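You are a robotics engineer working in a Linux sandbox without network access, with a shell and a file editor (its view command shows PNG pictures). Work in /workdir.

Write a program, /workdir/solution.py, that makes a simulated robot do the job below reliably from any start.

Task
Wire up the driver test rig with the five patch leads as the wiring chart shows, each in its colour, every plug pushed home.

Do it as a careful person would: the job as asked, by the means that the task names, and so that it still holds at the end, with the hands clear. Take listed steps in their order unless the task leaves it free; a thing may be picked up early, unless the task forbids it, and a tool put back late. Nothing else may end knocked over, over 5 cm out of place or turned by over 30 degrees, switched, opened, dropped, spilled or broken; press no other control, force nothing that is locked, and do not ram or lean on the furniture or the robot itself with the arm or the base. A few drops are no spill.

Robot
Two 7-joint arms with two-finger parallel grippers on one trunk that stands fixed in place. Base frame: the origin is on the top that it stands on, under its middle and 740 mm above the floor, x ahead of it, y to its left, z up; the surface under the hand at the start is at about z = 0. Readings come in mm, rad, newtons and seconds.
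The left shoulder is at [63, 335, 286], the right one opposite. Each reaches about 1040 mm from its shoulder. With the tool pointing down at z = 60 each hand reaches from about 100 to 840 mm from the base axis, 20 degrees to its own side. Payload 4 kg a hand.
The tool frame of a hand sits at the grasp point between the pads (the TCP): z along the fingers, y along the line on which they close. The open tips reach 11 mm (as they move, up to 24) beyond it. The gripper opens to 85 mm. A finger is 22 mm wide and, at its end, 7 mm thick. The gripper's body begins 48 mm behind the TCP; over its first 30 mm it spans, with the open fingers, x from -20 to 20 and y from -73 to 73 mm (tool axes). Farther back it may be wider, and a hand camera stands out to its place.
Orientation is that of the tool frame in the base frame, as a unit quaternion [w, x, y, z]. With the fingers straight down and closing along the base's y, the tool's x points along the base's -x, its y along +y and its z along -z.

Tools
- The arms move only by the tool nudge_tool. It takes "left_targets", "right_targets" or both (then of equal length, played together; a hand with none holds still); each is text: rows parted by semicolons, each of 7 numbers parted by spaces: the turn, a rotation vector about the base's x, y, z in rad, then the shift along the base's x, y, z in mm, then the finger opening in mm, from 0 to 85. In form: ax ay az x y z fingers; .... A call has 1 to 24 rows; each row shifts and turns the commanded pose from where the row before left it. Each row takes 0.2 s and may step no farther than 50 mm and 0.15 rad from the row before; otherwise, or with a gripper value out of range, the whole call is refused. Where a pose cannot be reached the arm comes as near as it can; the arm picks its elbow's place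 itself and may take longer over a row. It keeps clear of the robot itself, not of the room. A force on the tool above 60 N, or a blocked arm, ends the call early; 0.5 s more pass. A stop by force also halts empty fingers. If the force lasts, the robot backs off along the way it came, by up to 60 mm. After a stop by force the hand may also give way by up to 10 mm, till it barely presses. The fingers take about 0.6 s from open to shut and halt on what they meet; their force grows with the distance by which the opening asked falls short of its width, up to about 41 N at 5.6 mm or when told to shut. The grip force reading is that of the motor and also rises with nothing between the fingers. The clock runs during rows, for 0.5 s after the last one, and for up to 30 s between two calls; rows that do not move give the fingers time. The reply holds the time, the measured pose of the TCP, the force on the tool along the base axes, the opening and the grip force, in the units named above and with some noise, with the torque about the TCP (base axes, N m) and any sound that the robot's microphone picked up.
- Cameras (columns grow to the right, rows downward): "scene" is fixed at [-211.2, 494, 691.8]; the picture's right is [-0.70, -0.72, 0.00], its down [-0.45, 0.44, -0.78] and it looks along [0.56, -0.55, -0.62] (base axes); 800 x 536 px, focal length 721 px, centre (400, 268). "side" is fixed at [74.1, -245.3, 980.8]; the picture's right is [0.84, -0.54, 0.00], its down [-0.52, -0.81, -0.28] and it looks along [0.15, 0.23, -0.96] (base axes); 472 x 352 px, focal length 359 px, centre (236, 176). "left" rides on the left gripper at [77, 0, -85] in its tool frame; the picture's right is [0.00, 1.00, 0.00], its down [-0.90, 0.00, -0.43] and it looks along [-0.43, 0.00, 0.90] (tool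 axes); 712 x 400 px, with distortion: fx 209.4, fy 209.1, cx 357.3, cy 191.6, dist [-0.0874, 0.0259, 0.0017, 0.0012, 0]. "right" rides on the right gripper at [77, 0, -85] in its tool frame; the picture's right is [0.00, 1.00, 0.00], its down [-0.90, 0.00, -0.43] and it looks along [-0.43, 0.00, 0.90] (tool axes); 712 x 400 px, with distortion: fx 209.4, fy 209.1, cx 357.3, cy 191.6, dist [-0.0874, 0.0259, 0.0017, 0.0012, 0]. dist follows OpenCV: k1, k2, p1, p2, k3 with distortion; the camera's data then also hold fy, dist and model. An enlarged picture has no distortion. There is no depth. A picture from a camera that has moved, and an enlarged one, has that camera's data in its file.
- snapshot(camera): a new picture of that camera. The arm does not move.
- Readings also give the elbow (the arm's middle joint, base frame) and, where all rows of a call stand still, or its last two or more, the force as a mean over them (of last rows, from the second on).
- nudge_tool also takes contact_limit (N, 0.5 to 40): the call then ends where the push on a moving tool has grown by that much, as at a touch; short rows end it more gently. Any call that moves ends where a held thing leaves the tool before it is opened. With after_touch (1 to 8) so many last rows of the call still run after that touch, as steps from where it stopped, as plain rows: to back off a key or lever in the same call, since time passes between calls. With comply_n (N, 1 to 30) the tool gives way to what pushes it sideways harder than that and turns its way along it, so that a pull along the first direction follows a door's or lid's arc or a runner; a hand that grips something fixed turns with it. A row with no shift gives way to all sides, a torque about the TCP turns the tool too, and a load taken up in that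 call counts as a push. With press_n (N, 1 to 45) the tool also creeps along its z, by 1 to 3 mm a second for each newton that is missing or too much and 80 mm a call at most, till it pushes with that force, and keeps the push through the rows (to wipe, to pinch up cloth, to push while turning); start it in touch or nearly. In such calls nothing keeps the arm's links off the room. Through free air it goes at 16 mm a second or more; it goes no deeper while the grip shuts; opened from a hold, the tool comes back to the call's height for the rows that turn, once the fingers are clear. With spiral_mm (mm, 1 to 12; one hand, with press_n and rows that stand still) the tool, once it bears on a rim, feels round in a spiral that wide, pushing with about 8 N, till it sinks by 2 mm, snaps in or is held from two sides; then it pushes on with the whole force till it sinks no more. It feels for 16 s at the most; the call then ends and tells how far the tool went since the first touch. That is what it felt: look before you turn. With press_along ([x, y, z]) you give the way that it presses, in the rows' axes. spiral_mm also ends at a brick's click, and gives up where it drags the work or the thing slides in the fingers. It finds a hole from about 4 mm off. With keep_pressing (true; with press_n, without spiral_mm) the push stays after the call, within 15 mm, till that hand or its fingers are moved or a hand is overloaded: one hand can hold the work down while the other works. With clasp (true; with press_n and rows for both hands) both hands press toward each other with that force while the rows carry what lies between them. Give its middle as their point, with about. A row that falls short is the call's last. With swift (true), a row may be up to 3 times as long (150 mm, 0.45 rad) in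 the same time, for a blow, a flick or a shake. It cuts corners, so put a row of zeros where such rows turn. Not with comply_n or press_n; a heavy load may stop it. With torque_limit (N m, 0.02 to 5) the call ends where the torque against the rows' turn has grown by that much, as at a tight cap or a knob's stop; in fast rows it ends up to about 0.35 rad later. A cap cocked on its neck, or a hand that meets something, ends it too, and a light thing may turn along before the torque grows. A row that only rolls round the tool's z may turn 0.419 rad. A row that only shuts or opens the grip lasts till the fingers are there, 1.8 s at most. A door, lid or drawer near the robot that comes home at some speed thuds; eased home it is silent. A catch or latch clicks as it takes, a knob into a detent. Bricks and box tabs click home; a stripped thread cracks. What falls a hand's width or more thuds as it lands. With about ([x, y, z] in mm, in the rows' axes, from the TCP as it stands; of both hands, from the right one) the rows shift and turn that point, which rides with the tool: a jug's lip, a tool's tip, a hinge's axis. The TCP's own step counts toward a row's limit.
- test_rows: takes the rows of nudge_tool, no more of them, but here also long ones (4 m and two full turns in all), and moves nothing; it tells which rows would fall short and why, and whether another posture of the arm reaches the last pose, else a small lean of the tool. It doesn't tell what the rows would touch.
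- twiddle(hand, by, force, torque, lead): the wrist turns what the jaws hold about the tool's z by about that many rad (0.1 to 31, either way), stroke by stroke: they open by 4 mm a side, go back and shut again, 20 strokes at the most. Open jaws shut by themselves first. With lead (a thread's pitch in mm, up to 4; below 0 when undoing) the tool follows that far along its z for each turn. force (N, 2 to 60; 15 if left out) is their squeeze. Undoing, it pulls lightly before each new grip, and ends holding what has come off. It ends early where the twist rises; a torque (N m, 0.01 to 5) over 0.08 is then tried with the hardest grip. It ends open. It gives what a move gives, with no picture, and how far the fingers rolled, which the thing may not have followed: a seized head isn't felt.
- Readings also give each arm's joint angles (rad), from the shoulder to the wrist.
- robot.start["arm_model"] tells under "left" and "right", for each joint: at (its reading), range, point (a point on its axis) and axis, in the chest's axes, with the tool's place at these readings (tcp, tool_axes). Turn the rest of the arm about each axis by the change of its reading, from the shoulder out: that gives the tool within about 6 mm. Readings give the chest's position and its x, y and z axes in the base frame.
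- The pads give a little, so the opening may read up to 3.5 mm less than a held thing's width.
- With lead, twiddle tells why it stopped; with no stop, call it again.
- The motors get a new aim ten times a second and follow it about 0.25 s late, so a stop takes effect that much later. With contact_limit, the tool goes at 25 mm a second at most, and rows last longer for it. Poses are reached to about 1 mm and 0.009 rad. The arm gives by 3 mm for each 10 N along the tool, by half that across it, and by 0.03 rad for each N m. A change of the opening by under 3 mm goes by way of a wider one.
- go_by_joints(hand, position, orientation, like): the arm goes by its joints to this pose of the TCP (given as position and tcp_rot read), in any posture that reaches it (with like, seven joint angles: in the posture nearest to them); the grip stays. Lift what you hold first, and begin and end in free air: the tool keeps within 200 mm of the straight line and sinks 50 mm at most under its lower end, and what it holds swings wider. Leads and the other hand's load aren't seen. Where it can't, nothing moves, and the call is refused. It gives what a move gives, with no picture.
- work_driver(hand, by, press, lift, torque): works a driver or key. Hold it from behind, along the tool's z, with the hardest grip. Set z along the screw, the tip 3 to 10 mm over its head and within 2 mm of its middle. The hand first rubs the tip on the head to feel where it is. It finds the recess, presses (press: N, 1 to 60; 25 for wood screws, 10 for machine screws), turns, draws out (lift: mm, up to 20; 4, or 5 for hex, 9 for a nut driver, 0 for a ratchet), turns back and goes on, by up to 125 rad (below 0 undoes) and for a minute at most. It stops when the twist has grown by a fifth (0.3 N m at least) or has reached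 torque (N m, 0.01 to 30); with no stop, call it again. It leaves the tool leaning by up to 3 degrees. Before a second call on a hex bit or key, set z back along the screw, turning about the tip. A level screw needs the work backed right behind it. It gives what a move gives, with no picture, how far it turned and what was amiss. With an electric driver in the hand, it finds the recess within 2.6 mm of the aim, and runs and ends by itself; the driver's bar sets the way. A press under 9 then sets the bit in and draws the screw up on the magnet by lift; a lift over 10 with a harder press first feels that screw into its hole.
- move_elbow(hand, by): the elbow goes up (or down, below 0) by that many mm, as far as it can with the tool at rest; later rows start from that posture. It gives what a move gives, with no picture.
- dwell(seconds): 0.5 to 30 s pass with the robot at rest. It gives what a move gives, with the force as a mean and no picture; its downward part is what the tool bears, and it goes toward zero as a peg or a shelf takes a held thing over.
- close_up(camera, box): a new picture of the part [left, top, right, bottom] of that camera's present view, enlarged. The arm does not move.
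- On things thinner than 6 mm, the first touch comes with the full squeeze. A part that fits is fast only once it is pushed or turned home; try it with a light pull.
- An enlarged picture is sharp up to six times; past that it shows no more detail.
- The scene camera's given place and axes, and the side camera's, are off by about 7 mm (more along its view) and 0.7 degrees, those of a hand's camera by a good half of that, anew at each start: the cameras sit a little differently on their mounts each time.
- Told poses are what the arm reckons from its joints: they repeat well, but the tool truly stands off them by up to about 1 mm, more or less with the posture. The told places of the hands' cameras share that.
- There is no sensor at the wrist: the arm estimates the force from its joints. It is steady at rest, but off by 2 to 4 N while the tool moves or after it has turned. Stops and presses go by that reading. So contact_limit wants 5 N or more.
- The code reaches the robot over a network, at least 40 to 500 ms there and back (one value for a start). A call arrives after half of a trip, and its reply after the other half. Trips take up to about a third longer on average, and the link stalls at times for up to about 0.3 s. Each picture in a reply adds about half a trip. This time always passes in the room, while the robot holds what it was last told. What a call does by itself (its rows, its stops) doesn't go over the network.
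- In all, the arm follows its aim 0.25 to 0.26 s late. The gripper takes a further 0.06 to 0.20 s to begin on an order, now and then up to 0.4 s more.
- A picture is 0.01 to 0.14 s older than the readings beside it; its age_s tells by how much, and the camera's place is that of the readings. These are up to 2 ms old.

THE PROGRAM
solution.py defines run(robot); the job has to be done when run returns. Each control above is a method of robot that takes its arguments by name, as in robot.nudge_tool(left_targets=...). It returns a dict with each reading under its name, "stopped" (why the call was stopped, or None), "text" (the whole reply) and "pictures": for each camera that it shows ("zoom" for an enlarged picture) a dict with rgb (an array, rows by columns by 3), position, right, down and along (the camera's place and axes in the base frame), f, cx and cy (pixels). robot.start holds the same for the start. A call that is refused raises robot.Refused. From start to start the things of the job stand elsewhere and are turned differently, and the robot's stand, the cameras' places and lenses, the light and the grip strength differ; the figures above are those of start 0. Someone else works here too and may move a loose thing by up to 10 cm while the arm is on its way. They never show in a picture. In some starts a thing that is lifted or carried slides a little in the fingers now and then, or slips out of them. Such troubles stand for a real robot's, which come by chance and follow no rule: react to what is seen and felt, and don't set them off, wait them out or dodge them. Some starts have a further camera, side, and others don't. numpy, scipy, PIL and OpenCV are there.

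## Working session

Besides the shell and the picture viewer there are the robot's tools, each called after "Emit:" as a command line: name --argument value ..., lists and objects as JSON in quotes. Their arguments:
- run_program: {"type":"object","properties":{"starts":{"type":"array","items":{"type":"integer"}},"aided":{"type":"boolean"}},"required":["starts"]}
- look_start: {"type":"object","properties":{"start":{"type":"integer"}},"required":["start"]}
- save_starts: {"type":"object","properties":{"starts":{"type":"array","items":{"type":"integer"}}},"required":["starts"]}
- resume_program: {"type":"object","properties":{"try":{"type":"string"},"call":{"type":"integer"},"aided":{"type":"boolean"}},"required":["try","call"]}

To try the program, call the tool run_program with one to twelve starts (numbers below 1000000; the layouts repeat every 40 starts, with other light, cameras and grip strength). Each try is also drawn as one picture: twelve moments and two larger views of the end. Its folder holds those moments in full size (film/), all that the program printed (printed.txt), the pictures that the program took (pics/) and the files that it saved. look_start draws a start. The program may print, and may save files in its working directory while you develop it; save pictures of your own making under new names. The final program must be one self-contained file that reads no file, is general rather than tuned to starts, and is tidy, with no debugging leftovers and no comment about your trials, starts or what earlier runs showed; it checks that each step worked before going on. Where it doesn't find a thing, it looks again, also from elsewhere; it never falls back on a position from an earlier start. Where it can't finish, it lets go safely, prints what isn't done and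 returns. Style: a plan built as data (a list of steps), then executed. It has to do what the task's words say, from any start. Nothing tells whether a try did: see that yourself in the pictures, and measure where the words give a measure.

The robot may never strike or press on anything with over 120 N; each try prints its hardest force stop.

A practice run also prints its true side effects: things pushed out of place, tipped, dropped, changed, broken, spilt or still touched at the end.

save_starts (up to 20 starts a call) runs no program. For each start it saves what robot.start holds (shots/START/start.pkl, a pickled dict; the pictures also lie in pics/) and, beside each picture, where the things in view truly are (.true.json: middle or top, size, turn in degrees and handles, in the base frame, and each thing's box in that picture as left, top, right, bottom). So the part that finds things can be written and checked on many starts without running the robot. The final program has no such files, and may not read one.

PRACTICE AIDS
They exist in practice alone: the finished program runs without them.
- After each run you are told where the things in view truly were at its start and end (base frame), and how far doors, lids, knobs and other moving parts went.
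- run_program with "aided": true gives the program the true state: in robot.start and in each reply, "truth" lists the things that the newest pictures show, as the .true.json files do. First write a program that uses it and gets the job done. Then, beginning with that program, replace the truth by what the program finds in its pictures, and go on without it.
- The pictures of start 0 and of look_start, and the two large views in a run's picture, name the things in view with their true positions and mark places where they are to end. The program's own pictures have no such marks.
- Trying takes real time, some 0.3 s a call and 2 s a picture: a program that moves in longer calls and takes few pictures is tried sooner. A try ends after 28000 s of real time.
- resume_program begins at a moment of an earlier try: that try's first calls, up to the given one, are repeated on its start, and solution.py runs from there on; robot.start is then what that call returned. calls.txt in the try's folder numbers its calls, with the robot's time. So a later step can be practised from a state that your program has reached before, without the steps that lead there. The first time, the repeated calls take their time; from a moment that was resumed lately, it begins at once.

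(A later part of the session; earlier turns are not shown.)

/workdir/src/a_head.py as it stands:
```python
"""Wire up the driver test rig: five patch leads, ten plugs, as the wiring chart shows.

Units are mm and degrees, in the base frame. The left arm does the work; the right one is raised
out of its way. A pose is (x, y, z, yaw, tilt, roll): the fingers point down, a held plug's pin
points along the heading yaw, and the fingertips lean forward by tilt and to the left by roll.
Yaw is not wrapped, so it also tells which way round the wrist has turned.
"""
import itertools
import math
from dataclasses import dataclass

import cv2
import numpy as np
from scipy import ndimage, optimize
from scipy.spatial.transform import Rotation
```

```bash
cd /workdir; cat src/e_held.py src/f_arms.py; cat t10.py
```

```text
# ---------------------------------------------------------------- the plug in the fingers

GRIP_BEHIND_TIP = 38.0
# A plug's outline as the hand's camera sees it from behind and above. Each row is a point (along the plug from
# its tip, to the side, upward), whether the edge there runs along the plug, and a weight: below 0 where no edge is.
OUTLINE = np.array([(t, side * v, m, lengthwise, weight) for side in (1, -1) for t, v, m, lengthwise, weight in (
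    (-61.5, 2.7, 0, 1, -1), (-60.3, 2.7, 0, 1, -1), (-58.7, 2.3, -1, 0, 2), (-58, 2.7, 0, 1, 1), (-56.5, 2.8, 0, 1, 1),
    (-50.4, 3.8, -2, 0, 1), (-49.6, 4.5, -2, 0, 1), (-16, 1.0, 5.9, 0, 1.5), (-16, 2.8, 5.3, 0, 1.5), (-16, 4.0, 4.5, 0, 1),
    (-4.5, 2, 0, 1, 1), (-3, 2, 0, 1, 1), (-1, 1.5, 0, 1, 1), (0, 0.4, 0.8, 0, 2), (1.5, 2, 0, 1, -1), (3, 2, 0, 1, -1))])


@dataclass
class Hold:
    """How a plug sits in the hand: its pin's tip in the tool frame, the tool's tilt when it was gripped level,
    and how far it has since pitched in the fingers, pin up."""
    tip: np.ndarray
    tilt: float
    pitch: float = 0.0


def see_hold(view, hold):
    """Fit the plug's outline to a picture: how it truly sits in the fingers; None if it does not show."""
    ahead, left, up = axes = attitude(pose_at(np.zeros(2), 0, 0, hold.tilt))
    scale, low = 0.2, np.array([-85.0, -8.0])
    strip = plane_grid(hold.tip + low @ axes[:2], scale * ahead, scale * left, 560, 80)
    strip = cv2.GaussianBlur(np.nan_to_num(lookup(view.log, view.project_tool(strip))), (0, 0), 1.0)
    edges = []
    for axis in (1, 0):
        step = np.roll(strip, 2, axis) - np.roll(strip, -2, axis)
        size = np.hypot(np.linalg.norm(chroma(step), axis=2), 0.5 * step.mean(2))
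        edges.append(size / (size + 0.12))
    eye = axes @ (view.camera()[0] - hold.tip)

    def fit(slides, rises, pitches, sides):
        guesses = np.array(list(itertools.product(slides, rises, pitches, sides)))
        slide, rise, pitch, side = guesses.T[..., None]
        along, across, above, lengthwise, weights = (OUTLINE + [GRIP_BEHIND_TIP, 0, 0, 0, 0]).T
        cos, sin = np.cos(np.radians(pitch)), np.sin(np.radians(pitch))
        points = np.stack([slide + along * cos - above * sin - GRIP_BEHIND_TIP, across + side], -1)
        spread = eye[2] / (eye[2] - rise - along * sin - above * cos)
        uv = (eye[:2] + (points - eye[:2]) * spread[..., None] - low) / scale
        found = np.nan_to_num(np.where(lengthwise, lookup(edges[1], uv), lookup(edges[0], uv)))
        scores = found @ weights / weights.clip(0).sum() - 0.02 * np.sum((guesses[:, :3] / [10, 3.5, 20]) ** 2, axis=1)
        return guesses[scores.argmax()], scores.max()

    best, _ = fit(np.arange(-14, 14.1, 0.5), np.arange(-7.5, 7.6, 1.5), np.arange(-28, 33, 1.0), (0.0,))
    best, score = fit(*(value + np.linspace(-reach, reach, 9) for value, reach in zip(best, (1.2, 1.6, 2.0, 0.6))))
    slide, rise, pitch, _ = best
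    tip = hold.tip + (slide - GRIP_BEHIND_TIP) * ahead + rise * up + GRIP_BEHIND_TIP * heading(pitch)[:2] @ axes[[0, 2]]
    note("held", best, score)  # DBG
    return Hold(tip, hold.tilt, pitch) if score > 0.3 else None


# ---------------------------------------------------------------- the arms

SHOULDERS = {"left": np.array([60.0, 330.0, 286.0]), "right": np.array([60.0, -330.0, 286.0])}
UPPER_ARM, FOREARM = 421.0, 314.0
WRIST_LENGTH = 309.5     # from the wrist's centre to the TCP
TIP_REACH = 24.3         # from the TCP to the tips of nearly shut fingers
STIFFNESS = 1.6          # N for each mm that the tool gives way across its axis
OPEN = 85.0
# The nearly shut hand with its camera and wrist, as balls (x, y, z, radius) in the tool frame.
HAND = np.array([(x * ahead, y * aside, z, radius) for ahead in (1, -1) for aside in (1, -1) for x, y, z, radius in (
    (9, 17, 20, 2), (14, 33, -27, 6), (8, 46, -45, 6), (12, 56, -62, 8), (0, 10, -110, 38), (0, 0, -200, 48), (0, 0, -300, 50))]
    + [(80, y, -95, 25) for y in (-35, 0, 35)], float)


class Trouble(Exception):
    """A step did not work out."""


class Arm:
    """One arm's moves and pictures, in terms of poses."""

    def __init__(self, robot, hand):
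        self.robot, self.hand, self.state = robot, hand, robot.start
        self.shoulder, self.mount = SHOULDERS[hand], Mount(robot.start, hand)
        self.yaw, self.grip, self.heard = 0.0, OPEN, ""

    def reading(self, name):
        return np.array(self.state[f"{self.hand}_{name}"], float)

    @property
    def place(self):
        return self.reading("position")

    @property
    def tool(self):
        return from_quaternion(self.reading("tcp_rot"))

    @property
    def gap(self):
        return float(self.reading("finger_gap"))

    @property
    def pose(self):
        yaw, roll, dip = Rotation.from_matrix(self.tool @ FINGERS_DOWN).as_euler("ZXY", degrees=True)
        return np.array([*self.place, self.yaw + wrap(yaw - self.yaw), -dip, roll])

    def wrist(self, pose):
        """Where the wrist's centre is, from the shoulder."""
        return pose[..., :3] - WRIST_LENGTH * attitude(pose)[..., 2] - self.shoulder

    def wrist_turn(self, pose):
        """How far the tool is turned from the arm's own plane; 180 is the middle of the joint's range."""
        return pose[..., 3] - bearing(self.wrist(pose))

    @staticmethod
    def least_radius(height):
        """How far out the wrist must be at this height above the shoulder, or the elbow would swing over."""
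        return 30 + np.sqrt(np.maximum(FOREARM ** 2 - (height - UPPER_ARM) ** 2, 0))

    def note_reply(self, reply):
        self.state = reply
        self.heard += f"{reply.get('heard', '')} "
        self.yaw = self.pose[3]

    def play(self, rows, **options):
        """Run rows of (turn, shift); tells whether the robot stopped them."""
        lines = [" ".join(f"{value:.4f}" for value in (*turn, *shift, self.grip)) for turn, shift in rows]
        for first in range(0, len(lines), 24):
            self.note_reply(self.robot.nudge_tool(**{self.hand + "_targets": "; ".join(lines[first:first + 24])}, **options))
            if self.state["stopped"]:
                return True
        return False

    def move(self, *poses, grip=None, step=45.0, settle=0):
        """Go through these poses in free air, keeping the wrist off the arm's own shoulder."""
        path = [self.pose]
        for pose in poses:
            change = pose - path[-1]
            count = math.ceil(max(np.linalg.norm(change[:3]) / step, np.linalg.norm(change[3:]) / 7.0, 1))
            path += list(np.linspace(path[-1], pose, count + 1)[1:])
        path = np.array(path)
        wrist = self.wrist(path)
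        radius = distance(wrist, np.zeros(2))
        lack = np.maximum(275.0, self.least_radius(wrist[:, 2]) + 5) - radius
        lack -= np.linspace(max(lack[0], 0), max(lack[-1], 0), len(path))
        path[:, :2] += wrist[:, :2] * (np.maximum(lack, 0) / radius)[:, None]
        rows = []
        for before, after in zip(path, path[1:]):
            turn = Rotation.from_matrix(attitude(after) @ attitude(before).T).as_rotvec()
            parts = math.ceil(max(np.linalg.norm(turn) / 0.145, np.linalg.norm((after - before)[:3]) / 49.0, 1))
            rows += [(turn / parts, (after - before)[:3] / parts)] * parts
        self.grip = self.grip if grip is None else grip
        if self.play(rows + [(np.zeros(3), np.zeros(3))] * settle):
            raise Trouble(f"the arm was stopped: {self.state['stopped']}")
        miss = self.pose - path[-1]
        if np.linalg.norm(miss[:3]) > 8 or np.abs(miss[3:]).max() > 4:
            note("short", miss, self.reading("force"), self.reading("joint angles"), path[-1])  # DBG
            raise Trouble("the arm fell short of its pose")

    def slide(self, shift, step=10.0, settle=0, **options):
        """Shift the tool in a straight line from where it was last sent; tells whether it was stopped."""
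        count = math.ceil(max(np.linalg.norm(shift) / step, 1))
        return self.play([(np.zeros(3), shift / count)] * count + [(np.zeros(3), np.zeros(3))] * settle, **options)

    def fingers(self, grip):
        self.grip = grip
        self.slide(np.zeros(3), settle=2)

    def jump(self, pose):
        """Go to a pose by the joints, into the plain posture with the elbow up."""
        swing, turn = -math.radians(bearing(self.wrist(pose))), math.radians(180 - self.wrist_turn(pose))
        like = [swing, 0.25, 0.0, 1.6, 0.0, 1.3, float(np.clip(turn, -2.6, 2.6))]
        x, y, z, w = Rotation.from_matrix(attitude(pose)).as_quat().tolist()
        try:
            self.note_reply(self.robot.go_by_joints(hand=self.hand, position=pose[:3].tolist(), orientation=[w, x, y, z], like=like))
        except self.robot.Refused as refusal:
            raise Trouble(f"the {self.hand} arm has no way to its place: {refusal}") from None
        self.yaw = pose[3]
        if np.linalg.norm(self.place - pose[:3]) > 10:
            raise Trouble(f"the {self.hand} arm did not get to its place")

    def look(self, box):
        reply = self.robot.close_up(camera=self.hand, box=[int(round(edge)) for edge in box])
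        self.heard += f"{reply.get('heard', '')} "
        return View(reply["pictures"]["zoom"], self.mount)

    def box_round(self, points, margin=4.0):
        """The part of the hand camera's picture that shows these points."""
        lens = self.robot.start["pictures"][self.hand]
        local = ((np.asarray(points) - self.place) @ self.tool - self.mount.place - self.mount.shift) @ self.mount.axes
        flat = local[:, :2] / local[:, 2:]
        square = np.sum(flat ** 2, axis=1, keepdims=True)
        uv = [lens["cx"], lens["cy"]] + lens["f"] * flat * (1 + lens["dist"][0] * square + lens["dist"][1] * square ** 2)
        size = np.array(lens["rgb"].shape[1::-1])
        return [*np.clip(uv.min(0) - margin, 0, size - 20), *np.clip(uv.max(0) + margin, 20, size)]
import pickle,sys,time
exec(''.join(open(f'src/{f}.py').read() for f in ('a_head','b_geom','c_rig','d_bench','e_held')))
np.set_printoptions(precision=1,suppress=True,linewidth=200)
N=[]
def note(*a): N.append(a)
D=sum((pickle.load(open(f,'rb')) for f in sys.argv[1:]),[])
def mk(d):
    m=Mount.__new__(Mount);m.__dict__.update(d['mount']);return View(d['pic'],m)
E=[];t0=time.time()
for d in D:
    if d['err'] is None: continue
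    h=Hold(d['hold']['tip'],d['hold']['tilt']);g=see_hold(mk(d),h)
    A=attitude(pose_at(np.zeros(2),0,0,h.tilt))
    p=np.radians(d['pitch']);true=d['err'][[0,2]]+29.5*np.array([np.cos(p)-1,np.sin(p)])
    if g is None: print('NONE',d['run'],d['call'],N[-1]);continue
    est=(A@(g.tip-h.tip))[[0,2]]
    e=np.r_[est-true,g.pitch-d['pitch'],true,N[-1][2]];E.append(e)
    if abs(e[1])>1.3 or abs(e[2])>2.5 or abs(d['pitch'])>4 or e[-1]<0.45: print(d['run'][4:],d['call'],d['colour'],'stand %.0f'%d['stand'],'true tip',true,d['pitch'],'est',est,'%.1f'%g.pitch,N[-1][1],'%.2f'%N[-1][2])
E=np.array(E);np.set_printoptions(precision=2);print(E.mean(0),E.std(0),E[:,-1].min(),(time.time()-t0)/len(D))
```

```bash
cd /workdir; sed -n 1,290p src/g_job.py
```

```text
# ---------------------------------------------------------------- where the hand can go and how it can grip

HOVER = 110.0            # how far back along its axis the hand stands to look at what it will pick up
CARRY_HEIGHT = 95.0
HANG_HEIGHT = 400.0      # a lead held by one plug then hangs clear of the bench
BOX_HEIGHT = 100.0
STANDOFF = 45.0          # between pin and face when a plug is lowered before its socket
TETHER = 260.0           # how far a plug is laid from the other end of its lead at the most
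UPRIGHT = 3.0            # this little tilt keeps the knuckles off the boxes
GRIP_OFFSET = -9.0
GAPS = {"plug": (9.3, 13.0), "cable": (0.7, 4.0)}
LEANS = np.array(list(itertools.product((UPRIGHT, 12, 22, 30, 36, -10, -20, -30), (0, -8, 8, -15, 15))))


@dataclass
class Grasp:
    """A way to grip a piece of a lead. Only a firm one will do for plugging in."""
    piece: Piece
    pose: np.ndarray
    firm: bool
    cost: float


@dataclass
class Hold:
    """A held plug's pin tip in the tool frame, and the tool's tilt at which that plug is level."""
    tip: np.ndarray
    tilt: float


def grip_pose(place, yaw, tilt=UPRIGHT, roll=0.0, opening=20.0, height=BARREL_RADIUS):
    """The pose with the fingers round a round thing that lies at this place, their tips just off the bench."""
    pose = pose_at(place, height, yaw, tilt, roll)
    axis, (tilt, roll) = attitude(pose)[..., 2], np.abs(np.sin(np.radians(np.moveaxis(pose[..., 4:], -1, 0))))
    tips = 1.0 + 11 * tilt + (opening / 2 + 7) * roll
    return shifted(pose, -axis * (TIP_REACH + (height - tips) / axis[..., 2])[..., None])


def hold_of(piece, pose):
    """How a plug that lies on the bench sits in a hand that grips it in this pose."""
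    tip = (np.append(piece.place, BARREL_RADIUS) + PIN_TIP * heading(piece.yaw) - pose[:3]) @ attitude(pose)
    return Hold(tip * [1, 0, 1], pose[4])


def usual_hold(tilt=UPRIGHT):
    return hold_of(Piece("plug", "", np.zeros(2), 0.0), grip_pose(np.array([GRIP_OFFSET + tilt / 7, 0.0]), 0.0, tilt))


def drawn_back(pose, by=HOVER):
    return shifted(pose, -by * attitude(pose)[..., 2])


class Room:
    """Which poses the left arm can take between the boxes, the wall and the robot's own posts."""

    def __init__(self, arm, rig):
        self.arm, self.rig = arm, rig
        before, along = np.meshgrid(np.arange(100.0, 281, 20), np.arange(-340.0, 341, 20))
        self.spots = rig.point(before.ravel(), along.ravel())[:, :2]

    def allows(self, pose):
        wrist, turn = self.arm.wrist(pose), self.arm.wrist_turn(pose)
        stretch, plane = np.linalg.norm(wrist, axis=-1), heading(bearing(wrist) + 90)
        balls, radii = pose[..., None, :3] + HAND[:, :3] @ np.swapaxes(attitude(pose), -1, -2), HAND[:, 3]
        before, along = self.rig.local(balls)
        low = balls[..., 2] - radii
        clear = (((before > radii + 3) | (low > BOX_HEIGHT)) & (along > radii - 570) & ((along < 380 - radii) | (low > 120))
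                 & ((low > 12) | (radii < 10)) & (distance(balls, np.zeros(2)) > radii + 50))
        for post in SHOULDERS.values():
            clear &= distance(balls, post) > radii + 66
        out = distance(wrist, np.zeros(2)) > np.maximum(235, self.arm.least_radius(wrist[..., 2]))
        return (clear.all(-1) & out & (stretch > 258) & (stretch < 700) & (turn > -12) & (turn < 320)
                & (np.abs(plane @ self.arm.shoulder) > 110))

    def first_allowed(self, poses):
        """Of each row of poses the first that the arm can take, and whether there is one."""
        allowed = self.allows(poses)
        return np.take_along_axis(poses, allowed.argmax(-1)[..., None, None], -2)[..., 0, :], allowed.any(-1)

    def on_bench(self, points):
        before, along = self.rig.local(points)
        posts = [distance(points, post) > 55 for post in SHOULDERS.values()] + [distance(points, np.zeros(2)) > 70]
        return (before > 5) & (along > -580) & (along < 400) & np.all(posts, axis=0)

    def ease(self, places, yaws, spread, turn):
        """How sure it is, from 0 to 1, that a plug laid about there can be gripped upright."""
        hits = []
        for (x, y), error in itertools.product(((1, 0), (-1, 0), (0, 1), (0, -1)), (-turn, 0, turn)):
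            yaw = (yaws + error + 70) % 360 - 70
            hits.append(self.allows(grip_pose(places + spread * np.array([x, y]), yaw)) * np.where(yaw > 200, 0.7, 1.0))
        return np.mean(hits, axis=0)

    def grasps(self, piece):
        """All the ways to grip this piece: upright or leaning, from either end."""
        on_cable = piece.kind == "cable"
        for turn in (0, 360, 180, -180):
            forward = turn % 360 == 0 and not on_cable
            offsets = forward * GRIP_OFFSET + LEANS[:, :1] / 7
            poses = grip_pose(piece.place + offsets * heading(piece.yaw + turn)[:2], piece.yaw + turn, *LEANS.T,
                              height=CABLE_RADIUS if on_cable else BARREL_RADIUS)
            usable = self.allows(poses) & self.allows(drawn_back(poses))
            if on_cable:
                usable &= (np.abs(poses[:, 4]) < 15) & (poses[:, 5] == 0)
            for pose in poses[usable]:
                firm = forward and 0 < pose[4] < 15 and abs(pose[5]) < 10
                yield Grasp(piece, pose, firm, abs(pose[4] - UPRIGHT) / 25 + abs(pose[5]) / 12 + 2.0 * (not firm))

    def aim_pose(self, hold, index, standoff=0.0):
        """The pose with the held plug on a socket's axis and its tip that far before the face; None if out of reach."""
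        inward = self.rig.inward
        poses = pose_at(np.zeros(2), 0, self.rig.yaw, hold.tilt, np.array([0, -7, 7, -14, 14, -21, 21, -28]))
        poses = shifted(poses, self.rig.socket(index) - attitude(poses) @ hold.tip)
        usable = self.allows(shifted(poses, 10 * inward)) & self.allows(shifted(poses, -14 * inward))
        return shifted(poses[usable.argmax()], -standoff * inward) if usable.any() else None

    def hang_pose(self, spots):
        """Poses from which a lead hangs down to these spots, and whether the arm can take them."""
        places = spots + 70 * self.rig.inward[:2]
        return self.first_allowed(pose_at(places[..., None, :], HANG_HEIGHT, 0, np.array([UPRIGHT, -10, -20, -30])))


def finger_room(top, grasp):
    """How much lies in the fingers' way at the least, with the opening and the slide along the piece that give that."""
    on_cable = grasp.piece.kind == "cable"
    own = CABLE_RADIUS + 1 if on_cable else BARREL_RADIUS
    openings = {20: 0.0, 17: 0.3} if on_cable or grasp.pose[5] else {24: 0.0, 20: 0.15, 17: 0.4, 32: 0.1}
    tips = drawn_back(grasp.pose, -20)
    choices = []
    for (opening, dislike), slide in itertools.product(openings.items(), (0, -3, 3)):
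        bands = ((opening / 2 - 1, opening / 2 + 8.5), (own + 2, max(opening / 2, own + 3)))
        cost = sum(10 * top.cover(top.things, mirrored(patch((slide - 11, slide + 11), band, 1.0)), tips, tips[3]) for band in bands)
        choices.append((cost + dislike + abs(slide) / 12, opening, slide))
    return min(choices)


# ---------------------------------------------------------------- the job

class Job:
    def __init__(self, robot):
        self.arm, self.idle_arm = Arm(robot, "left"), Arm(robot, "right")
        self.rig = self.room = self.chart = self.top = None
        self.filled = set()      # sockets whose plug snapped home
        self.doubtful = set()    # sockets that look otherwise than that tells
        self.felt = set()        # sockets where the fingers have settled such a doubt
        self.outs = {}           # how far each socket's plug stood out at the last look
        self.pops = 0            # pops that are accounted for
        self.tried = []          # where the lead in work was gripped so far

    def sockets_of(self, colour):
        return {index for index, shown in enumerate(self.chart) if shown == colour}

    def wired(self, colour):
        return self.chart is not None and self.sockets_of(colour) <= self.filled - self.doubtful

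    def gate(self, index):
        """Where the cable leaves a plug that sits in this socket."""
        return self.rig.point(BARREL_FRONT - SLEEVE_END, self.rig.along[index])[:2]

    # ------------------------------------------------------------ getting ready

    def raise_idle_arm(self):
        self.idle_arm.jump(pose_at((520, -335), 620, 180, -60))

    def find_rig(self):
        for y, tilt in ((30, 8), (-90, 14), (80, 2)):
            self.arm.jump(pose_at((300, y), 300, 0, tilt))
            self.rig = find_driver([self.arm.look(box) for box in ((0, 0, 400, 226), (312, 0, 712, 226))])
            if self.rig is not None:
                return
        raise Trouble("the driver box was not found")

    def measure_sockets(self):
        """Find where the hand's camera sits, and the sockets as this arm reckons them."""
        arm, rough = self.arm, self.rig
        near, middle = min(120, 90 - rough.origin[1]), min(0, 70 - rough.origin[1])
        for back in (0.0, 20.0, -15.0):
            arm.move(pose_at(rough.point(10 + back, middle), 250, 0, 40), grip=OPEN, settle=2)
            outline = FingerOutline(arm.look((222, 190, 492, 342)), arm.gap)
            if not outline.place_camera():
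                continue
            views = []
            for before, along, height, tilt in ((40, middle, 230, 18), (80, near, 135, 22), (80, near - 200, 135, 22)):
                arm.move(pose_at(rough.point(before + back, along), height, 0, tilt), settle=3)
                reach = 300 if height > 200 else 230
                for ends in ((along - reach, along + 30), (along - 30, along + reach)):
                    corners = [rough.point(0, np.clip(end, -305, 305), z) for end in ends for z in (0, 72)]
                    views.append(arm.look(arm.box_round(corners)))
            self.rig = measure_rig(views, rough, outline)
            note("survey", self.rig and self.rig.origin, arm.mount.shift, np.degrees(arm.mount.turn))  # DBG
            if self.rig is not None:
                self.room = Room(arm, self.rig)
                return
        raise Trouble("the ten sockets were not found")

    def read_wiring(self):
        for before, along, tilt in ((10, -24, 48), (-10, -50, 53), (30, 0, 50)):
            self.arm.move(pose_at(self.rig.point(before, min(along, 70 - self.rig.origin[1])), 250, 0, tilt), settle=1)
            left, top, right, bottom = self.arm.box_round([self.rig.point(-250, end, 185) for end in (-250, 210)])
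            self.chart = read_chart(self.arm.look((left, top - 60, right, bottom + 60)))
            if self.chart is not None:
                return
        raise Trouble("the wiring chart could not be read")

    # ------------------------------------------------------------ looking at the leads

    def overview(self, x=275.0, sideways=0.0, tilt=-4.0):
        """Look down on the whole bench and on the plugs in their sockets."""
        arm, rig = self.arm, self.rig
        pose, here = pose_at((x, min(rig.origin[1], 40.0) + sideways), 300, 0, tilt), arm.pose
        try:
            arm.move(pose_at(here, max(here[2], 170), *here[3:]), pose, settle=1)
        except Trouble as trouble:
            note("overview", trouble)  # DBG
            arm.jump(pose)
        arm.fingers(OPEN)
        joints = arm.reading("joint angles")
        if abs(joints[2]) > 0.6 or joints[1] < 0 or abs(joints[4]) > 1.0:
            arm.jump(pose)
        views = [arm.look(box) for box in ((0, 0, 400, 226), (312, 0, 712, 226))]
        tag("over", 2, rig=rig, filled=self.filled, shift=arm.mount.shift, turn=arm.mount.turn)  # DBG
        middle = rig.origin[:2]
        self.top = TopView(views, (20, middle[1] - 580), middle + (0, 400), 1.0, self.room.on_bench)
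        self.check_sockets(TopView(views, middle - (150, 320), middle + (0, 320), 0.7, self.room.on_bench, rig.origin[2]))

    def check_sockets(self, seats):
        """Note where a plug is missing from its socket or hangs in one; after a pop, the one that moved most."""
        outs = {index: seats.stand_out(colour, self.rig.socket(index), self.rig.yaw) for index, colour in enumerate(self.chart)}
        pops = self.arm.heard.count("pop")
        if pops > self.pops and self.filled:
            self.felt.clear()
            self.doubtful.add(max(self.filled, key=lambda index: outs[index] - min(self.outs[index], 4.0)))
        self.doubtful |= {index for index, out in outs.items() if (out < math.inf) != (index in self.filled)} - self.felt
        self.outs, self.pops = outs, pops
        if self.doubtful: note("DOUBT", self.doubtful, outs)  # DBG

    def loose_plugs(self, colour):
        """The plugs of that colour that lie on the bench."""
        seated = [self.rig.socket(index) - 10 * self.rig.inward for index in self.sockets_of(colour) & self.filled]
        plugs = [plug for plug in self.top.plugs(colour) if all(distance(plug.place, place) > 40 for place in seated)]
        return plugs[:2 - len(seated)]

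    def order_of_leads(self):
        """Leads go first that lie on top, and whose cable will then cover the fewest other plugs."""
        places = {colour: [self.rig.local(plug.place) for plug in self.loose_plugs(colour)] for colour in COLOURS}
        above = {colour: self.top.lying_on(colour) for colour in COLOURS}
        order = []
        while len(order) < len(COLOURS):
            waiting = [colour for colour in COLOURS if colour not in order]

            def harm(colour):
                low, high = sorted(self.rig.along[list(self.sockets_of(colour))])
                covered = sum(before < 200 and low - 40 < along < high + 40
                              for name in waiting if name != colour for before, along in places[name])
                nearest = min((before for before, _ in places[colour]), default=400)
                return 3 * len(above[colour] & set(waiting)) + covered + nearest / 150
            order.append(min(waiting, key=harm))
        note("order", order, {k: v for k, v in above.items() if v})  # DBG
        return order

    # ------------------------------------------------------------ choosing

    def setbacks(self, place):
        return sum(distance(place, earlier) < 15 for earlier in self.tried)

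    def open_sockets(self, colour, hold):
        """The empty sockets of that colour that a plug so held can be brought into."""
        return [index for index in sorted(self.sockets_of(colour) - self.filled) if self.room.aim_pose(hold, index) is not None]

    def best_grasp(self, pieces):
        """The easiest way to grip one of these pieces, with all that counts against it as its cost."""
        options = []
        for piece in pieces:
            for grasp in sorted(self.room.grasps(piece), key=lambda grasp: grasp.cost)[:6 * (self.setbacks(piece.place) < 3)]:
                grasp.cost += finger_room(self.top, grasp)[0] + 1.5 * self.setbacks(piece.place)
                if grasp.firm:
                    grasp.cost += abs(grasp.pose[3]) / 250 + 2.0 * (not self.open_sockets(piece.colour, usual_hold(grasp.pose[4])))
                options.append(grasp)
        return min(options, key=lambda grasp: grasp.cost, default=None)

    def choose_grasp(self, colour):
        """A loose plug if one can be had; else the cable of a loose lead. None if the lead is fast by its other end."""
        for viewpoint in ((250, -170, -4), (330, 110, -14)):
            if not self.loose_plugs(colour):
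                self.overview(*viewpoint)
        grasp = self.best_grasp(self.loose_plugs(colour))
        note("choose", colour, [(p.place, p.yaw, p.score) for p in self.loose_plugs(colour)], grasp and grasp.cost)  # DBG
        if grasp is not None and grasp.cost < 8:
            return grasp
```

```bash
cd /workdir; sed -n 290,560p src/g_job.py; cat src/z_dbg.py
```

```text
            return grasp
        if self.sockets_of(colour) & self.filled:
            return None
        grasp = self.best_grasp(self.top.cables(colour)[:40]) or grasp
        if grasp is None:
            raise Trouble("no part of it can be gripped")
        return grasp

    def landing(self, colour, goal):
        """The best spot for the free end of a lead whose held end goes to the goal, and its cost."""
        spots = self.room.spots
        costs = (4 * (1 - self.room.ease(spots, bearing(spots - goal), 35, 35)) + 12 * self.top.clutter(spots, 45, colour)
                 + np.maximum(np.abs(distance(spots, goal) - 205) - 40, 0) / 8 + 100 * ~self.room.hang_pose(spots)[1])
        return costs.min(), spots[costs.argmin()]

    def resting_pose(self, grasp):
        """The pose that lays what is gripped on a free spot, where it is easy to take up again."""
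        spots, piece = self.room.spots, grasp.piece
        for index in self.sockets_of(piece.colour) & self.filled:
            spots = spots[distance(spots, self.gate(index)) < TETHER]
        clutter = self.top.clutter(spots, 35, piece.colour)
        options = []
        for turn in range(-150, 151, 30):
            poses = shifted(grip_pose(spots, grasp.pose[3] + turn, grasp.pose[4]), 2 * UP)
            yaw = (piece.yaw + turn + 70) % 360 - 70
            costs = (6 * (1 - self.room.ease(spots, yaw, 18, 20)) + 12 * clutter + distance(spots, self.arm.place) / 400
                     + abs(turn) / 300 + abs(yaw - 45) / 300)
            allowed = self.room.allows(poses)
            options += zip(costs[allowed], poses[allowed])
        if not options:
            raise Trouble(f"there is no room to lay the {piece.colour} lead down")
        return min(options, key=lambda option: option[0])[1]

    # ------------------------------------------------------------ handling

    def close_on(self, pose, opening, gaps):
        """Lower the open fingers to this pose and shut them on something of that width."""
        arm = self.arm
        arm.move(drawn_back(pose, 80), drawn_back(pose, 23), grip=opening, step=35, settle=3)
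        if arm.slide(pose[:3] - arm.place, step=5, contact_limit=8):
            note("descent stopped", arm.place - pose[:3])  # DBG
            if arm.place[2] > pose[2] + 4:
                raise Trouble("the fingers landed on something")
            arm.slide(0.5 * UP)
        arm.fingers(0.0)
        note("grip", pose, opening, "gap", arm.gap)  # DBG
        return gaps[0] < arm.gap < gaps[1]

    def pick_up(self, grasp):
        """Look at the piece from close by and grip it where it then lies."""
        arm, seen = self.arm, grasp.piece
        hover = drawn_back(grasp.pose)
        hover = self.room.first_allowed(np.array([shifted(hover, 25 * heading(hover[3])), hover]))[0]
        arm.move(shifted(hover, 55 * UP), hover, settle=3)
        top = TopView([arm.look((200, 50, 514, 226))], seen.place - 100, seen.place + 100, 0.5, self.room.on_bench)
        tag("hover", grasp=grasp.pose)  # DBG
        pieces, period = (top.plugs(seen.colour), 360) if seen.kind == "plug" else (top.cables(seen.colour), 180)
        near = [piece for piece in pieces if distance(piece.place, seen.place) < 15 and (piece.yaw - seen.yaw + 20) % period < 40]
        if not near:
            raise Trouble(f"the {seen.kind} is not where it was seen")
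        piece = min(near, key=lambda piece: distance(piece.place, seen.place))
        grasp = min(self.room.grasps(piece), key=lambda new: np.abs(new.pose - grasp.pose)[3:].sum(), default=None)
        if grasp is None or abs(grasp.pose[3] - hover[3]) > 30:
            raise Trouble(f"the {seen.kind} lies out of reach")
        cost, opening, slide = finger_room(top, grasp)
        note("grasp", piece, "cost", cost, "firm", grasp.firm)  # DBG
        if not self.close_on(shifted(grasp.pose, slide * heading(grasp.pose[3])), opening, GAPS[piece.kind]):
            raise Trouble(f"the fingers did not close on the {seen.kind} alone")
        grasp.firm &= arm.place[2] < grasp.pose[2] + 2
        return grasp, hold_of(piece, arm.pose)

    def grip_seated(self, index, out):
        """Grip the plug that stands that far out of a socket; tells whether one was there."""
        pose = self.room.aim_pose(usual_hold(), index, out - PIN_LENGTH)
        self.arm.move(shifted(drawn_back(pose), 55 * UP - 20 * self.rig.inward))
        return self.close_on(pose, 26, GAPS["plug"])

    def settle_doubt(self, index):
        """Feel whether there is a plug in this socket, and push it home."""
        note("FEEL", index)  # DBG
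        self.doubtful.discard(index)
        self.felt.add(index)
        out = self.outs[index]
        if not self.grip_seated(index, np.clip(out, 3.0, 10.0) if out < math.inf else 3.0):
            self.filled.discard(index)
        elif self.push_home(index, usual_hold(), self.arm.heard.count("snap"), (14, 18)):
            self.filled.add(index)
        elif index not in self.filled:
            self.carry(*self.pull_out(index))

    def pull_out(self, index):
        """Draw the gripped plug out of its socket. It slides in the fingers as it comes, so the grip is not firm."""
        note("PULL", index)  # DBG
        self.filled.discard(index)
        self.arm.slide(-(PIN_LENGTH + 26) * self.rig.inward, step=4, settle=2)
        self.pops = self.arm.heard.count("pop")
        return Grasp(Piece("plug", self.chart[index], self.arm.place[:2], self.rig.yaw), self.arm.pose, False, 0.0), usual_hold()

    def lifted(self):
        """Two poses that take the hand off the bench and away from the boxes."""
        here = self.arm.pose
        out = -max(0.0, 90 - self.rig.local(here)[0]) * self.rig.inward
        return shifted(drawn_back(here, 35), 0.3 * out), shifted(drawn_back(here, 35), out + 35 * UP)

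    def lower_to(self, goal):
        self.arm.move(pose_at(goal, CARRY_HEIGHT, *goal[3:]), goal, step=28, settle=3)

    def let_go(self):
        """Open the fingers and draw them straight back, if they are down among the leads."""
        arm = self.arm
        if arm.grip == 0:
            arm.fingers(max(24.0, arm.gap + 6))
        if arm.place[2] < CARRY_HEIGHT:
            out = -max(0.0, 45 - self.rig.local(arm.place)[0]) * self.rig.inward
            arm.slide(-20 * arm.tool[:, 2] + 0.2 * out, step=20)
            arm.slide(-70 * arm.tool[:, 2] + 0.8 * out, step=40, settle=1)

    def depth(self, index, hold):
        """How far the held plug's pin is in the socket."""
        return (self.arm.place + self.arm.tool @ hold.tip - self.rig.socket(index)) @ self.rig.inward

    def push_home(self, index, hold, snaps, forces=(14, 20, 27)):
        """Push harder and harder until one more snap is heard, and ease off again."""
        arm, inward = self.arm, self.rig.inward
        for force in forces:
            way = max(PIN_LENGTH - self.depth(index, hold), 0) + (force + arm.reading("force") @ inward) / STIFFNESS
            arm.slide(way * inward, step=3, settle=2, contact_limit=force + 8)
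            note("push", force, "depth", self.depth(index, hold), arm.reading("force"), arm.state.get("heard"), bool(arm.state["stopped"]))  # DBG
            if arm.heard.count("snap") > snaps:
                break
        for _ in range(3):
            if abs(arm.reading("force") @ inward) > 2.5:
                arm.slide(arm.reading("force") @ inward / STIFFNESS * inward, step=4, settle=2)
        return arm.heard.count("snap") > snaps

    def plug_into(self, index, hold):
        """Feel the pin into the socket and push until the plug snaps home."""
        arm, inward, snaps = self.arm, self.rig.inward, self.arm.heard.count("snap")
        def photo(name):  # DBG
            pts = np.array([[42, 0, 22], [-52, 0, 22], [-40, 0, 5]]) @ arm.tool.T + arm.place  # DBG
            arm.look(arm.box_round(pts)); tag(name, 1, hold=hold, index=index, rig=self.rig, shift=arm.mount.shift, turn=arm.mount.turn)  # DBG
        aim = self.room.aim_pose(hold, index)
        self.lower_to(self.room.first_allowed(shifted(aim, -np.array([[14], [45], [30], [14]])[1:] * inward))[0] if self.room.allows(shifted(aim, -30 * inward)) else shifted(aim, -14 * inward))
        photo("aim")  # DBG
        if arm.gap < GAPS["plug"][0]:
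            raise Trouble("the plug has slipped out of the fingers")
        for rise in (0.5, 4, -3, 7.5, -6.5):
            near = shifted(aim, rise * UP - 5 * inward)
            arm.move(near, step=8, settle=3)
            arm.slide(near[:3] - arm.place, settle=1)
            arm.slide(14 * inward, step=3, contact_limit=12)
            note("enter", index, "rise", rise, "roll", near[5], "depth", self.depth(index, hold), arm.reading("force"), "gap", arm.gap)  # DBG
            if self.depth(index, hold) > 4.0:
                break
            photo("miss")  # DBG
            arm.slide(-(self.depth(index, hold) + 6) * inward)
        else:
            raise Trouble("the pin missed the socket")
        if not self.push_home(index, hold, snaps):
            self.pull_out(index)
            raise Trouble("the plug did not snap home")
        self.filled.add(index)

    def put_down(self, goal):
        note("put down", goal)  # DBG
        if self.arm.place[2] < CARRY_HEIGHT - 10:
            self.arm.move(*self.lifted(), step=28)
        self.lower_to(goal)

    def give_up(self, grasp):
        """Lay down what is still in the fingers, on a good spot if the arm gets there."""
        self.arm.slide(np.zeros(3), settle=3)
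        if self.arm.gap > GAPS["cable"][0]:
            try:
                self.put_down(self.resting_pose(grasp))
            except Trouble:
                self.arm.slide((32 - self.arm.place[2]) * UP, contact_limit=8)

    def carry(self, grasp, hold):
        """Bring a gripped plug into a socket, or else to a better place.

        A loose lead is first lifted till it hangs free, so that it comes to lie on top of the others.
        Its right socket is better filled first: the hand then turns the other plug without twisting the cable.
        """
        colour = grasp.piece.colour
        sockets = self.open_sockets(colour, hold) if grasp.firm else []
        rest = None if sockets else self.resting_pose(grasp)
        goals = {index: self.gate(index) for index in sockets} or {None: rest[:2]}
        index, way = next(iter(goals)), self.lifted()
        loose = not self.sockets_of(colour) & self.filled
        if loose:
            landings = {index: self.landing(colour, goal) for index, goal in goals.items()}
            index = min(landings, key=lambda index: landings[index][0] + 1.5 * (index == min(self.sockets_of(colour))))
            way += (self.room.hang_pose(landings[index][1])[0],)
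            note("landing", index, landings[index], "hang", way[-1])  # DBG
        try:
            self.arm.move(*way, step=28, settle=3 * loose)
            if sockets:
                self.plug_into(index, hold)
            else:
                self.put_down(rest)
        except Trouble as trouble:
            note("holding", trouble, self.arm.gap, self.arm.pose)  # DBG
            self.give_up(grasp)
            raise

    def advance(self, colour):
        """Do the next thing that this lead needs."""
        for index in self.sockets_of(colour) & self.doubtful:
            return self.settle_doubt(index)
        grasp = self.choose_grasp(colour)
        if grasp is not None:
            self.tried.append(grasp.piece.place)
            return self.carry(*self.pick_up(grasp))
        for index in self.sockets_of(colour) & self.filled:
            if self.grip_seated(index, 0.0):
                return self.carry(*self.pull_out(index))
            self.filled.discard(index)

    def wire(self, colour):
        """Go on with a lead until both its plugs have snapped home and are seen in their sockets."""
        self.tried = []
        for attempt in range(8):
            if self.wired(colour):
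                return
            try:
                self.advance(colour)
            except Trouble as trouble:
                note("TROUBLE", trouble)  # DBG
                print(f"The {colour} lead: {str(trouble)[:75]}.")
            self.let_go()
            self.overview()

    def stand_clear(self):
        if self.room is not None and self.arm.place[2] < 250:
            self.let_go()


@dataclass
class Step:
    action: object
    arguments: tuple = ()


def execute(plan):
    for step in plan:
        step.action(*step.arguments)


def run(robot):
    robot = Recorder(robot)  # DBG
    job = Job(robot)
    try:
        execute([Step(job.raise_idle_arm), Step(job.find_rig), Step(job.measure_sockets), Step(job.read_wiring), Step(job.overview)])
        execute([Step(job.wire, (colour,)) for colour in 3 * job.order_of_leads()])
    except (Trouble, robot.Refused) as trouble:
        print(f"Stopped: {trouble}.")
    finally:  # DBG
        print(len(job.filled), [w for w in job.arm.heard.split() if w != "snap"])  # DBG
        robot.save()  # DBG
    missing = [colour for colour in COLOURS if not job.wired(colour)]
    print(f"Not wired: {', '.join(missing)}." if missing else "All five leads are wired.")


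import pickle, copy, time
np.set_printoptions(precision=1, suppress=True, linewidth=250, legacy="1.25")
LOG = []
REC = []


class Recorder:
    def __init__(self, robot):
        self.r, self.start, self.Refused, self.last, self.n = robot, robot.start, robot.Refused, robot.start, 0
        REC.append(self)

    def __getattr__(self, name):
        def call(**k):
            r = getattr(self.r, name)(**k)
            self.n += 1
            if "left_position" in r:
                self.last = r
            LOG.append([name, "", k, r, self.last, {"call": self.n}])
            return r
        return call

    def save(self):
        for e in LOG:
            for p in (e[3].get("pictures") or {}).values():
                if p["rgb"].ndim == 3:
                    p["rgb"] = cv2.imencode(".png", p["rgb"])[1]
        pickle.dump({"start": self.start, "log": LOG}, open("log.pkl", "wb"))


def tag(name, count=1, **info):
    for e in LOG[-count:]:
        e[1] = name
        e[5].update({k: (dict(vars(v)) if hasattr(v, "__dataclass_fields__") else v) for k, v in copy.deepcopy(info).items()})


def short(x):
    if hasattr(x, "__dataclass_fields__"):
        return "(" + " ".join(short(v) for v in vars(x).values()) + ")"
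    if isinstance(x, (list, tuple)):
        return "[" + " ".join(short(v) for v in x) + "]"
    if isinstance(x, (float, np.floating)):
        return "%.2f" % x if abs(x) < 10 else "%.1f" % x
    return " ".join(str(x).split())


def note(*a):
    with open("notes.txt", "a") as f:
        f.write("%d t%.0f " % (REC[0].n, REC[0].last["time"]) + " ".join(short(x) for x in a) + "\n")
```

```bash
cd /workdir; cat src/d_bench.py; cat held_data.py t9.py
```

```text
# ---------------------------------------------------------------- the leads on the bench

# Each colour's log(red / green) and log(blue / green), less those of the bench mat.
COLOURS = {"red": (1.33, 0.03), "yellow": (0.35, -0.98), "blue": (-0.25, 0.67), "green": (-0.64, -0.46),
           "black": (0.21, 0.13)}
# A plug along its axis, from its middle: the barrel's two ends, the pin's tip, the end of the cable sleeve.
BARREL_FRONT, BARREL_REAR, PIN_TIP, SLEEVE_END = 13.5, -17.5, 29.5, -29.5
PIN_LENGTH, TAPER = PIN_TIP - BARREL_FRONT, 4.5
BARREL_RADIUS, CABLE_RADIUS = 6.0, 1.75


def chroma(log):
    return np.stack([log[..., 0] - log[..., 1], log[..., 2] - log[..., 1]], -1)


def ramp(value, low, high):
    return np.clip((value - low) / (high - low), 0.0, 1.0)


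def tint(shade, colour):
    """How much, from 0 to 1, these chromas are of that colour."""
    aim = np.array(COLOURS[colour], np.float32)
    size = float(np.linalg.norm(aim))
    along, across = shade @ (aim / size), np.abs(shade @ (np.array([-aim[1], aim[0]]) / size))
    if colour == "black":
        return ramp(along, 0.04, 0.16) * ramp(along + across, 0.7, 0.5) * ramp(across, 0.25, 0.15)
    return ramp(along / size, 0.25, 0.7) * ramp(across / np.maximum(along, 0.05), 0.6, 0.35)


def patch(along, across, step=1.5):
    """Points that fill a rectangle."""
    sides = [np.linspace(low, high, max(2, round((high - low) / step) + 1)) for low, high in (along, across)]
    return np.array(list(itertools.product(*sides)))


def mirrored(points):
    return np.vstack([points, points * [1, -1]])


def placed(points, places, yaws):
    """Points given along and across a thing, for each of its places and headings."""
    angles = np.radians(yaws)[..., None]
    cos, sin = np.cos(angles), np.sin(angles)
    turned = np.stack([cos * points[:, 0] - sin * points[:, 1], sin * points[:, 0] + cos * points[:, 1]], -1)
    return np.asarray(places)[..., None, :2] + turned


@dataclass
class Piece:
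    """A piece of a lead that the fingers can take: a "plug" or a stretch of "cable"."""
    kind: str
    colour: str
    place: np.ndarray
    yaw: float
    score: float = 1.0


class TopView:
    """The bench from above, true to scale at one height, with a map for each colour and one for bare metal."""

    BARREL = patch((BARREL_REAR + 1, BARREL_FRONT - 1), (-4.7, 4.7), 1.9)
    FLANKS = mirrored(np.vstack([patch((BARREL_REAR, BARREL_FRONT), (7.3, 8.8), 2), patch((-30, -24), (5, 8), 2)]))
    AHEAD = patch((BARREL_FRONT + 2, BARREL_FRONT + 7), (-5, 5))
    SLEEVE = patch((-34, -20), (-1, 1))
    PIN = patch((BARREL_FRONT + 4, PIN_TIP - 1), (-0.8, 0.8))
    LINE = patch((-14, 14), (-0.5, 0.5), 2)
    VERGES = mirrored(patch((-14, 14), (4.5, 12), 2.5))

    def __init__(self, views, low, high, scale, on_bench, height=BARREL_RADIUS):
        self.low, self.scale = np.array(low, float), scale
        columns, rows = (int((high[k] - low[k]) / scale) for k in (0, 1))
        self.grid = plane_grid((*low, height), (scale, 0, 0), (0, scale, 0), columns, rows)
        open_bench = on_bench(self.grid)
        self.seen = np.zeros((rows, columns), bool)
        shade, light = np.zeros((rows, columns, 2), np.float32), np.zeros((rows, columns), np.float32)
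        slant = np.full((rows, columns), np.inf)
        for view in views:
            log = view.sample(self.grid)
            shown = np.isfinite(log[..., 0])
            if np.sum(shown & open_bench) < 500:
                continue
            log = np.where(shown[..., None], log - np.median(log[shown & open_bench], 0), 0)
            off_middle = np.abs(view.project(self.grid)[..., 0] - view.rgb.shape[1] / 2)
            use = shown & (off_middle < slant)
            slant[use], shade[use], light[use] = off_middle[use], chroma(log)[use], log.mean(2)[use]
            self.seen |= shown
        self.seen &= open_bench
        coarse = cv2.resize(np.clip(128 + 60 * light, 0, 255).astype(np.uint8), None, fx=scale / 2, fy=scale / 2)
        light -= (cv2.resize(cv2.medianBlur(coarse, 19), (columns, rows)).astype(np.float32) - 128) / 60
        self.maps = {colour: tint(shade, colour) * self.seen for colour in COLOURS}
        neutral = self.maps["black"]
        self.metal = neutral * ramp(light, -0.1, 0.2)
        self.maps["black"] = (0.6 * neutral + 0.4 * (neutral > 0.2) * ramp(light, -0.1, -0.35)) * ramp(light, 0.1, -0.15)
        speck = np.ones((round(1.2 / scale) * 2 + 1,) * 2, np.uint8)
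        self.maps["black"] *= 1 - cv2.dilate(self.maps["red"], speck)
        self.maps = {colour: cv2.morphologyEx(layer.astype(np.float32), cv2.MORPH_CLOSE, speck)
                     for colour, layer in self.maps.items()}
        self.things = np.maximum.reduce(list(self.maps.values()))

    def at(self, layer, points):
        return np.nan_to_num(lookup(layer.astype(np.float32, copy=False), (points[..., :2] - self.low) / self.scale))

    def clutter(self, places, radius, colour):
        """The share of the bench round these places that leads of other colours cover."""
        others = np.maximum.reduce([layer for name, layer in self.maps.items() if name != colour])
        return self.at(cv2.filter2D(others, -1, annulus(0, radius, self.scale)), places)

    def lying_on(self, colour):
        """The colours that break this one's line: those leads lie on top of it."""
        own = (self.maps[colour] > 0.6).astype(np.uint8)
        reach = round(11 / self.scale)
        between = np.zeros(own.shape, bool)
        for angle in range(0, 180, 15):
            end = np.round(reach * (1 + heading(angle)[:2])).astype(int).tolist()
            ray = cv2.line(np.zeros((2 * reach + 1,) * 2, np.uint8), (reach, reach), end, 1)
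            between |= (cv2.dilate(own, ray) & cv2.dilate(own, ray[::-1, ::-1].copy())) > 0
        return {name for name, layer in self.maps.items()
                if name != colour and np.sum(between & (own == 0) & (layer > 0.6)) * self.scale ** 2 > 5}

    def cover(self, layer, points, places, yaws):
        """The layer's mean over a pattern of points, laid at each of these places and headings."""
        return self.at(layer, placed(points, places, yaws)).mean(-1)

    def likeness(self, colour, places, yaws):
        own = self.maps[colour]
        terms = ((1.0, own, self.BARREL), (-0.6, own, self.FLANKS), (-0.4, own, self.AHEAD),
                 (0.25, own, self.SLEEVE), (0.25, self.metal, self.PIN))
        return sum(weight * self.cover(layer, points, places, yaws) for weight, layer, points in terms)

    def plugs(self, colour):
        """The plugs of that colour, the clearest first."""
        thick = cv2.filter2D(self.maps[colour], -1, annulus(0, 5, self.scale))
        seeds = (thick > 0.5) & (thick == ndimage.maximum_filter(thick, int(9 / self.scale)))
        order = np.argsort(-thick[seeds])
        found, tried = [], np.zeros((0, 2))
        for seed in self.grid[seeds][order][:, :2]:
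            if len(tried) < 60 and np.all(np.linalg.norm(tried - seed, axis=1) > 8):
                tried = np.vstack([tried, seed])
                found.append(self.best_plug(colour, seed))
        kept = []
        for plug in sorted(found, key=lambda plug: -plug.score):
            if plug.score > 0.86 and not any(self.overlap(plug, other) for other in kept):
                kept.append(plug)
        return kept

    @staticmethod
    def overlap(one, other):
        offset = one.place - other.place
        return abs(offset @ heading(other.yaw)[:2]) < 28 and abs(offset @ heading(other.yaw + 90)[:2]) < 9

    def best_plug(self, colour, seed):
        yaws, slides = (np.ravel(a) for a in np.meshgrid(np.arange(0.0, 360, 10), np.arange(-12.0, 17, 3)))
        places = seed + slides[:, None] * np.c_[np.cos(np.radians(yaws)), np.sin(np.radians(yaws))]
        best = self.likeness(colour, places, yaws).argmax()
        pose = np.array([*places[best], yaws[best]])
        around = np.array(list(itertools.product((0, -1, 1), repeat=3))) * [1, 1, 3]
        for step in (1.5, 1.5, 0.8, 0.8, 0.4, 0.4, 0.2):
            poses = pose + step * around
            scores = self.likeness(colour, poses[:, :2], poses[:, 2])
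            pose = poses[scores.argmax()]
        return Piece("plug", colour, pose[:2], wrap(pose[2]), float(scores.max()))

    def cables(self, colour):
        """Stretches of that colour's cable that lie straight and free, the clearest first."""
        thin = cv2.filter2D(self.maps[colour], -1, annulus(0, 2, self.scale))
        places = self.grid[(thin > 0.5) & (thin == ndimage.maximum_filter(thin, int(7 / self.scale)))][:400, None, :2]
        yaws = np.arange(0.0, 180, 5)
        scores = self.cover(self.maps[colour], self.LINE, places, yaws) - 2 * self.cover(self.things, self.VERGES, places, yaws)
        pieces = [Piece("cable", colour, place[0], yaws[row.argmax()], row.max()) for place, row in zip(places, scores)]
        return sorted((piece for piece in pieces if piece.score > 0.6), key=lambda piece: -piece.score)

    def stand_out(self, colour, socket, yaw):
        """How far the plug in a socket stands out from home, by its barrel's rear end; endless if none shows there."""
        outs = np.arange(-8.0, 16, 0.5)
        rears = socket - (outs[:, None] + BARREL_FRONT - BARREL_REAR + TAPER) * heading(yaw)
        own = self.maps[colour]
        scores = (self.cover(own, patch((0.5, 9), (-5, 5), 1), rears, yaw)
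                  - self.cover(own, mirrored(patch((-9, -0.5), (4.2, 5.5), 1)), rears, yaw))
        return outs[scores.argmax()] if scores.max() > 0.33 else math.inf
import sys,pickle
from ld import *
exec(open('src/a_head.py').read()+open('src/b_geom.py').read())
import os
D=[]
for run in sys.argv[2:]:
    st,L=load(run)
    for p in pics(run,['aim'],L):
        la=p['last'];R=from_quaternion(la['left_tcp_rot']);t=np.array(la['left_position'])
        inf=p['info'];h=inf['hold'];exp=t+R@h['tip']-29.5*heading(inf['rig']['yaw'])
        T=p['truth'];T=T['things'] if isinstance(T,dict) else T
        pl=[x for x in T or [] if 'plug' in x['name']]
        b=min(pl,key=lambda x:np.linalg.norm(np.array(x['centre'])-exp),default=None)
        m=Mount(st,'left');m.shift,m.turn=inf['shift'],inf['turn']
        D.append(dict(run=run,call=p['call'],pic={k:p[k] for k in('rgb','f','cx','cy','right','down','along','position')},mount=vars(m),hold=h,err=None if b is None else np.array(b['centre'])-exp,pitch=None if b is None else b['tilt']-90,colour=b and b['name'].split()[0],stand=inf['rig']['origin'][0]-(t+R@h['tip'])[0]))
pickle.dump(D,open(sys.argv[1],'wb'))
print(len(D))
import pickle
from mont import mont
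exec(open('src/a_head.py').read()+open('src/b_geom.py').read())
D=pickle.load(open('tmp/held12.pkl','rb'))
def mk(d):
    m=Mount.__new__(Mount);m.__dict__.update(d['mount']);return View(d['pic'],m)
ims=[];lab=[]
sel=[d for d in D if abs(d['pitch'])>4][:8]+D[3:123:8]
for d in sel:
    v=mk(d);A=attitude(pose_at(np.zeros(2),0,0,d['hold']['tilt']))
    g=plane_grid(d['hold']['tip']+A.T@[-75,9,0],A.T@[0,-0.125,0],A.T@[0.125,0,0],144,800)
    im=np.nan_to_num(lookup(v.rgb,v.project_tool(g)))[...,::-1]
    im=(255*(im/255)**0.8).astype(np.uint8).copy()
    for u in range(-70,25,10): cv2.line(im,(0,int((u+75)*8)),(8 if u else 25,int((u+75)*8)),(0,255,255),1)
    ims.append(im);lab.append('%s p%d'%(d['err'][[0,2]].round(0),d['pitch']))
mont(ims,12,'tmp/a.png',1.0,lab)
```

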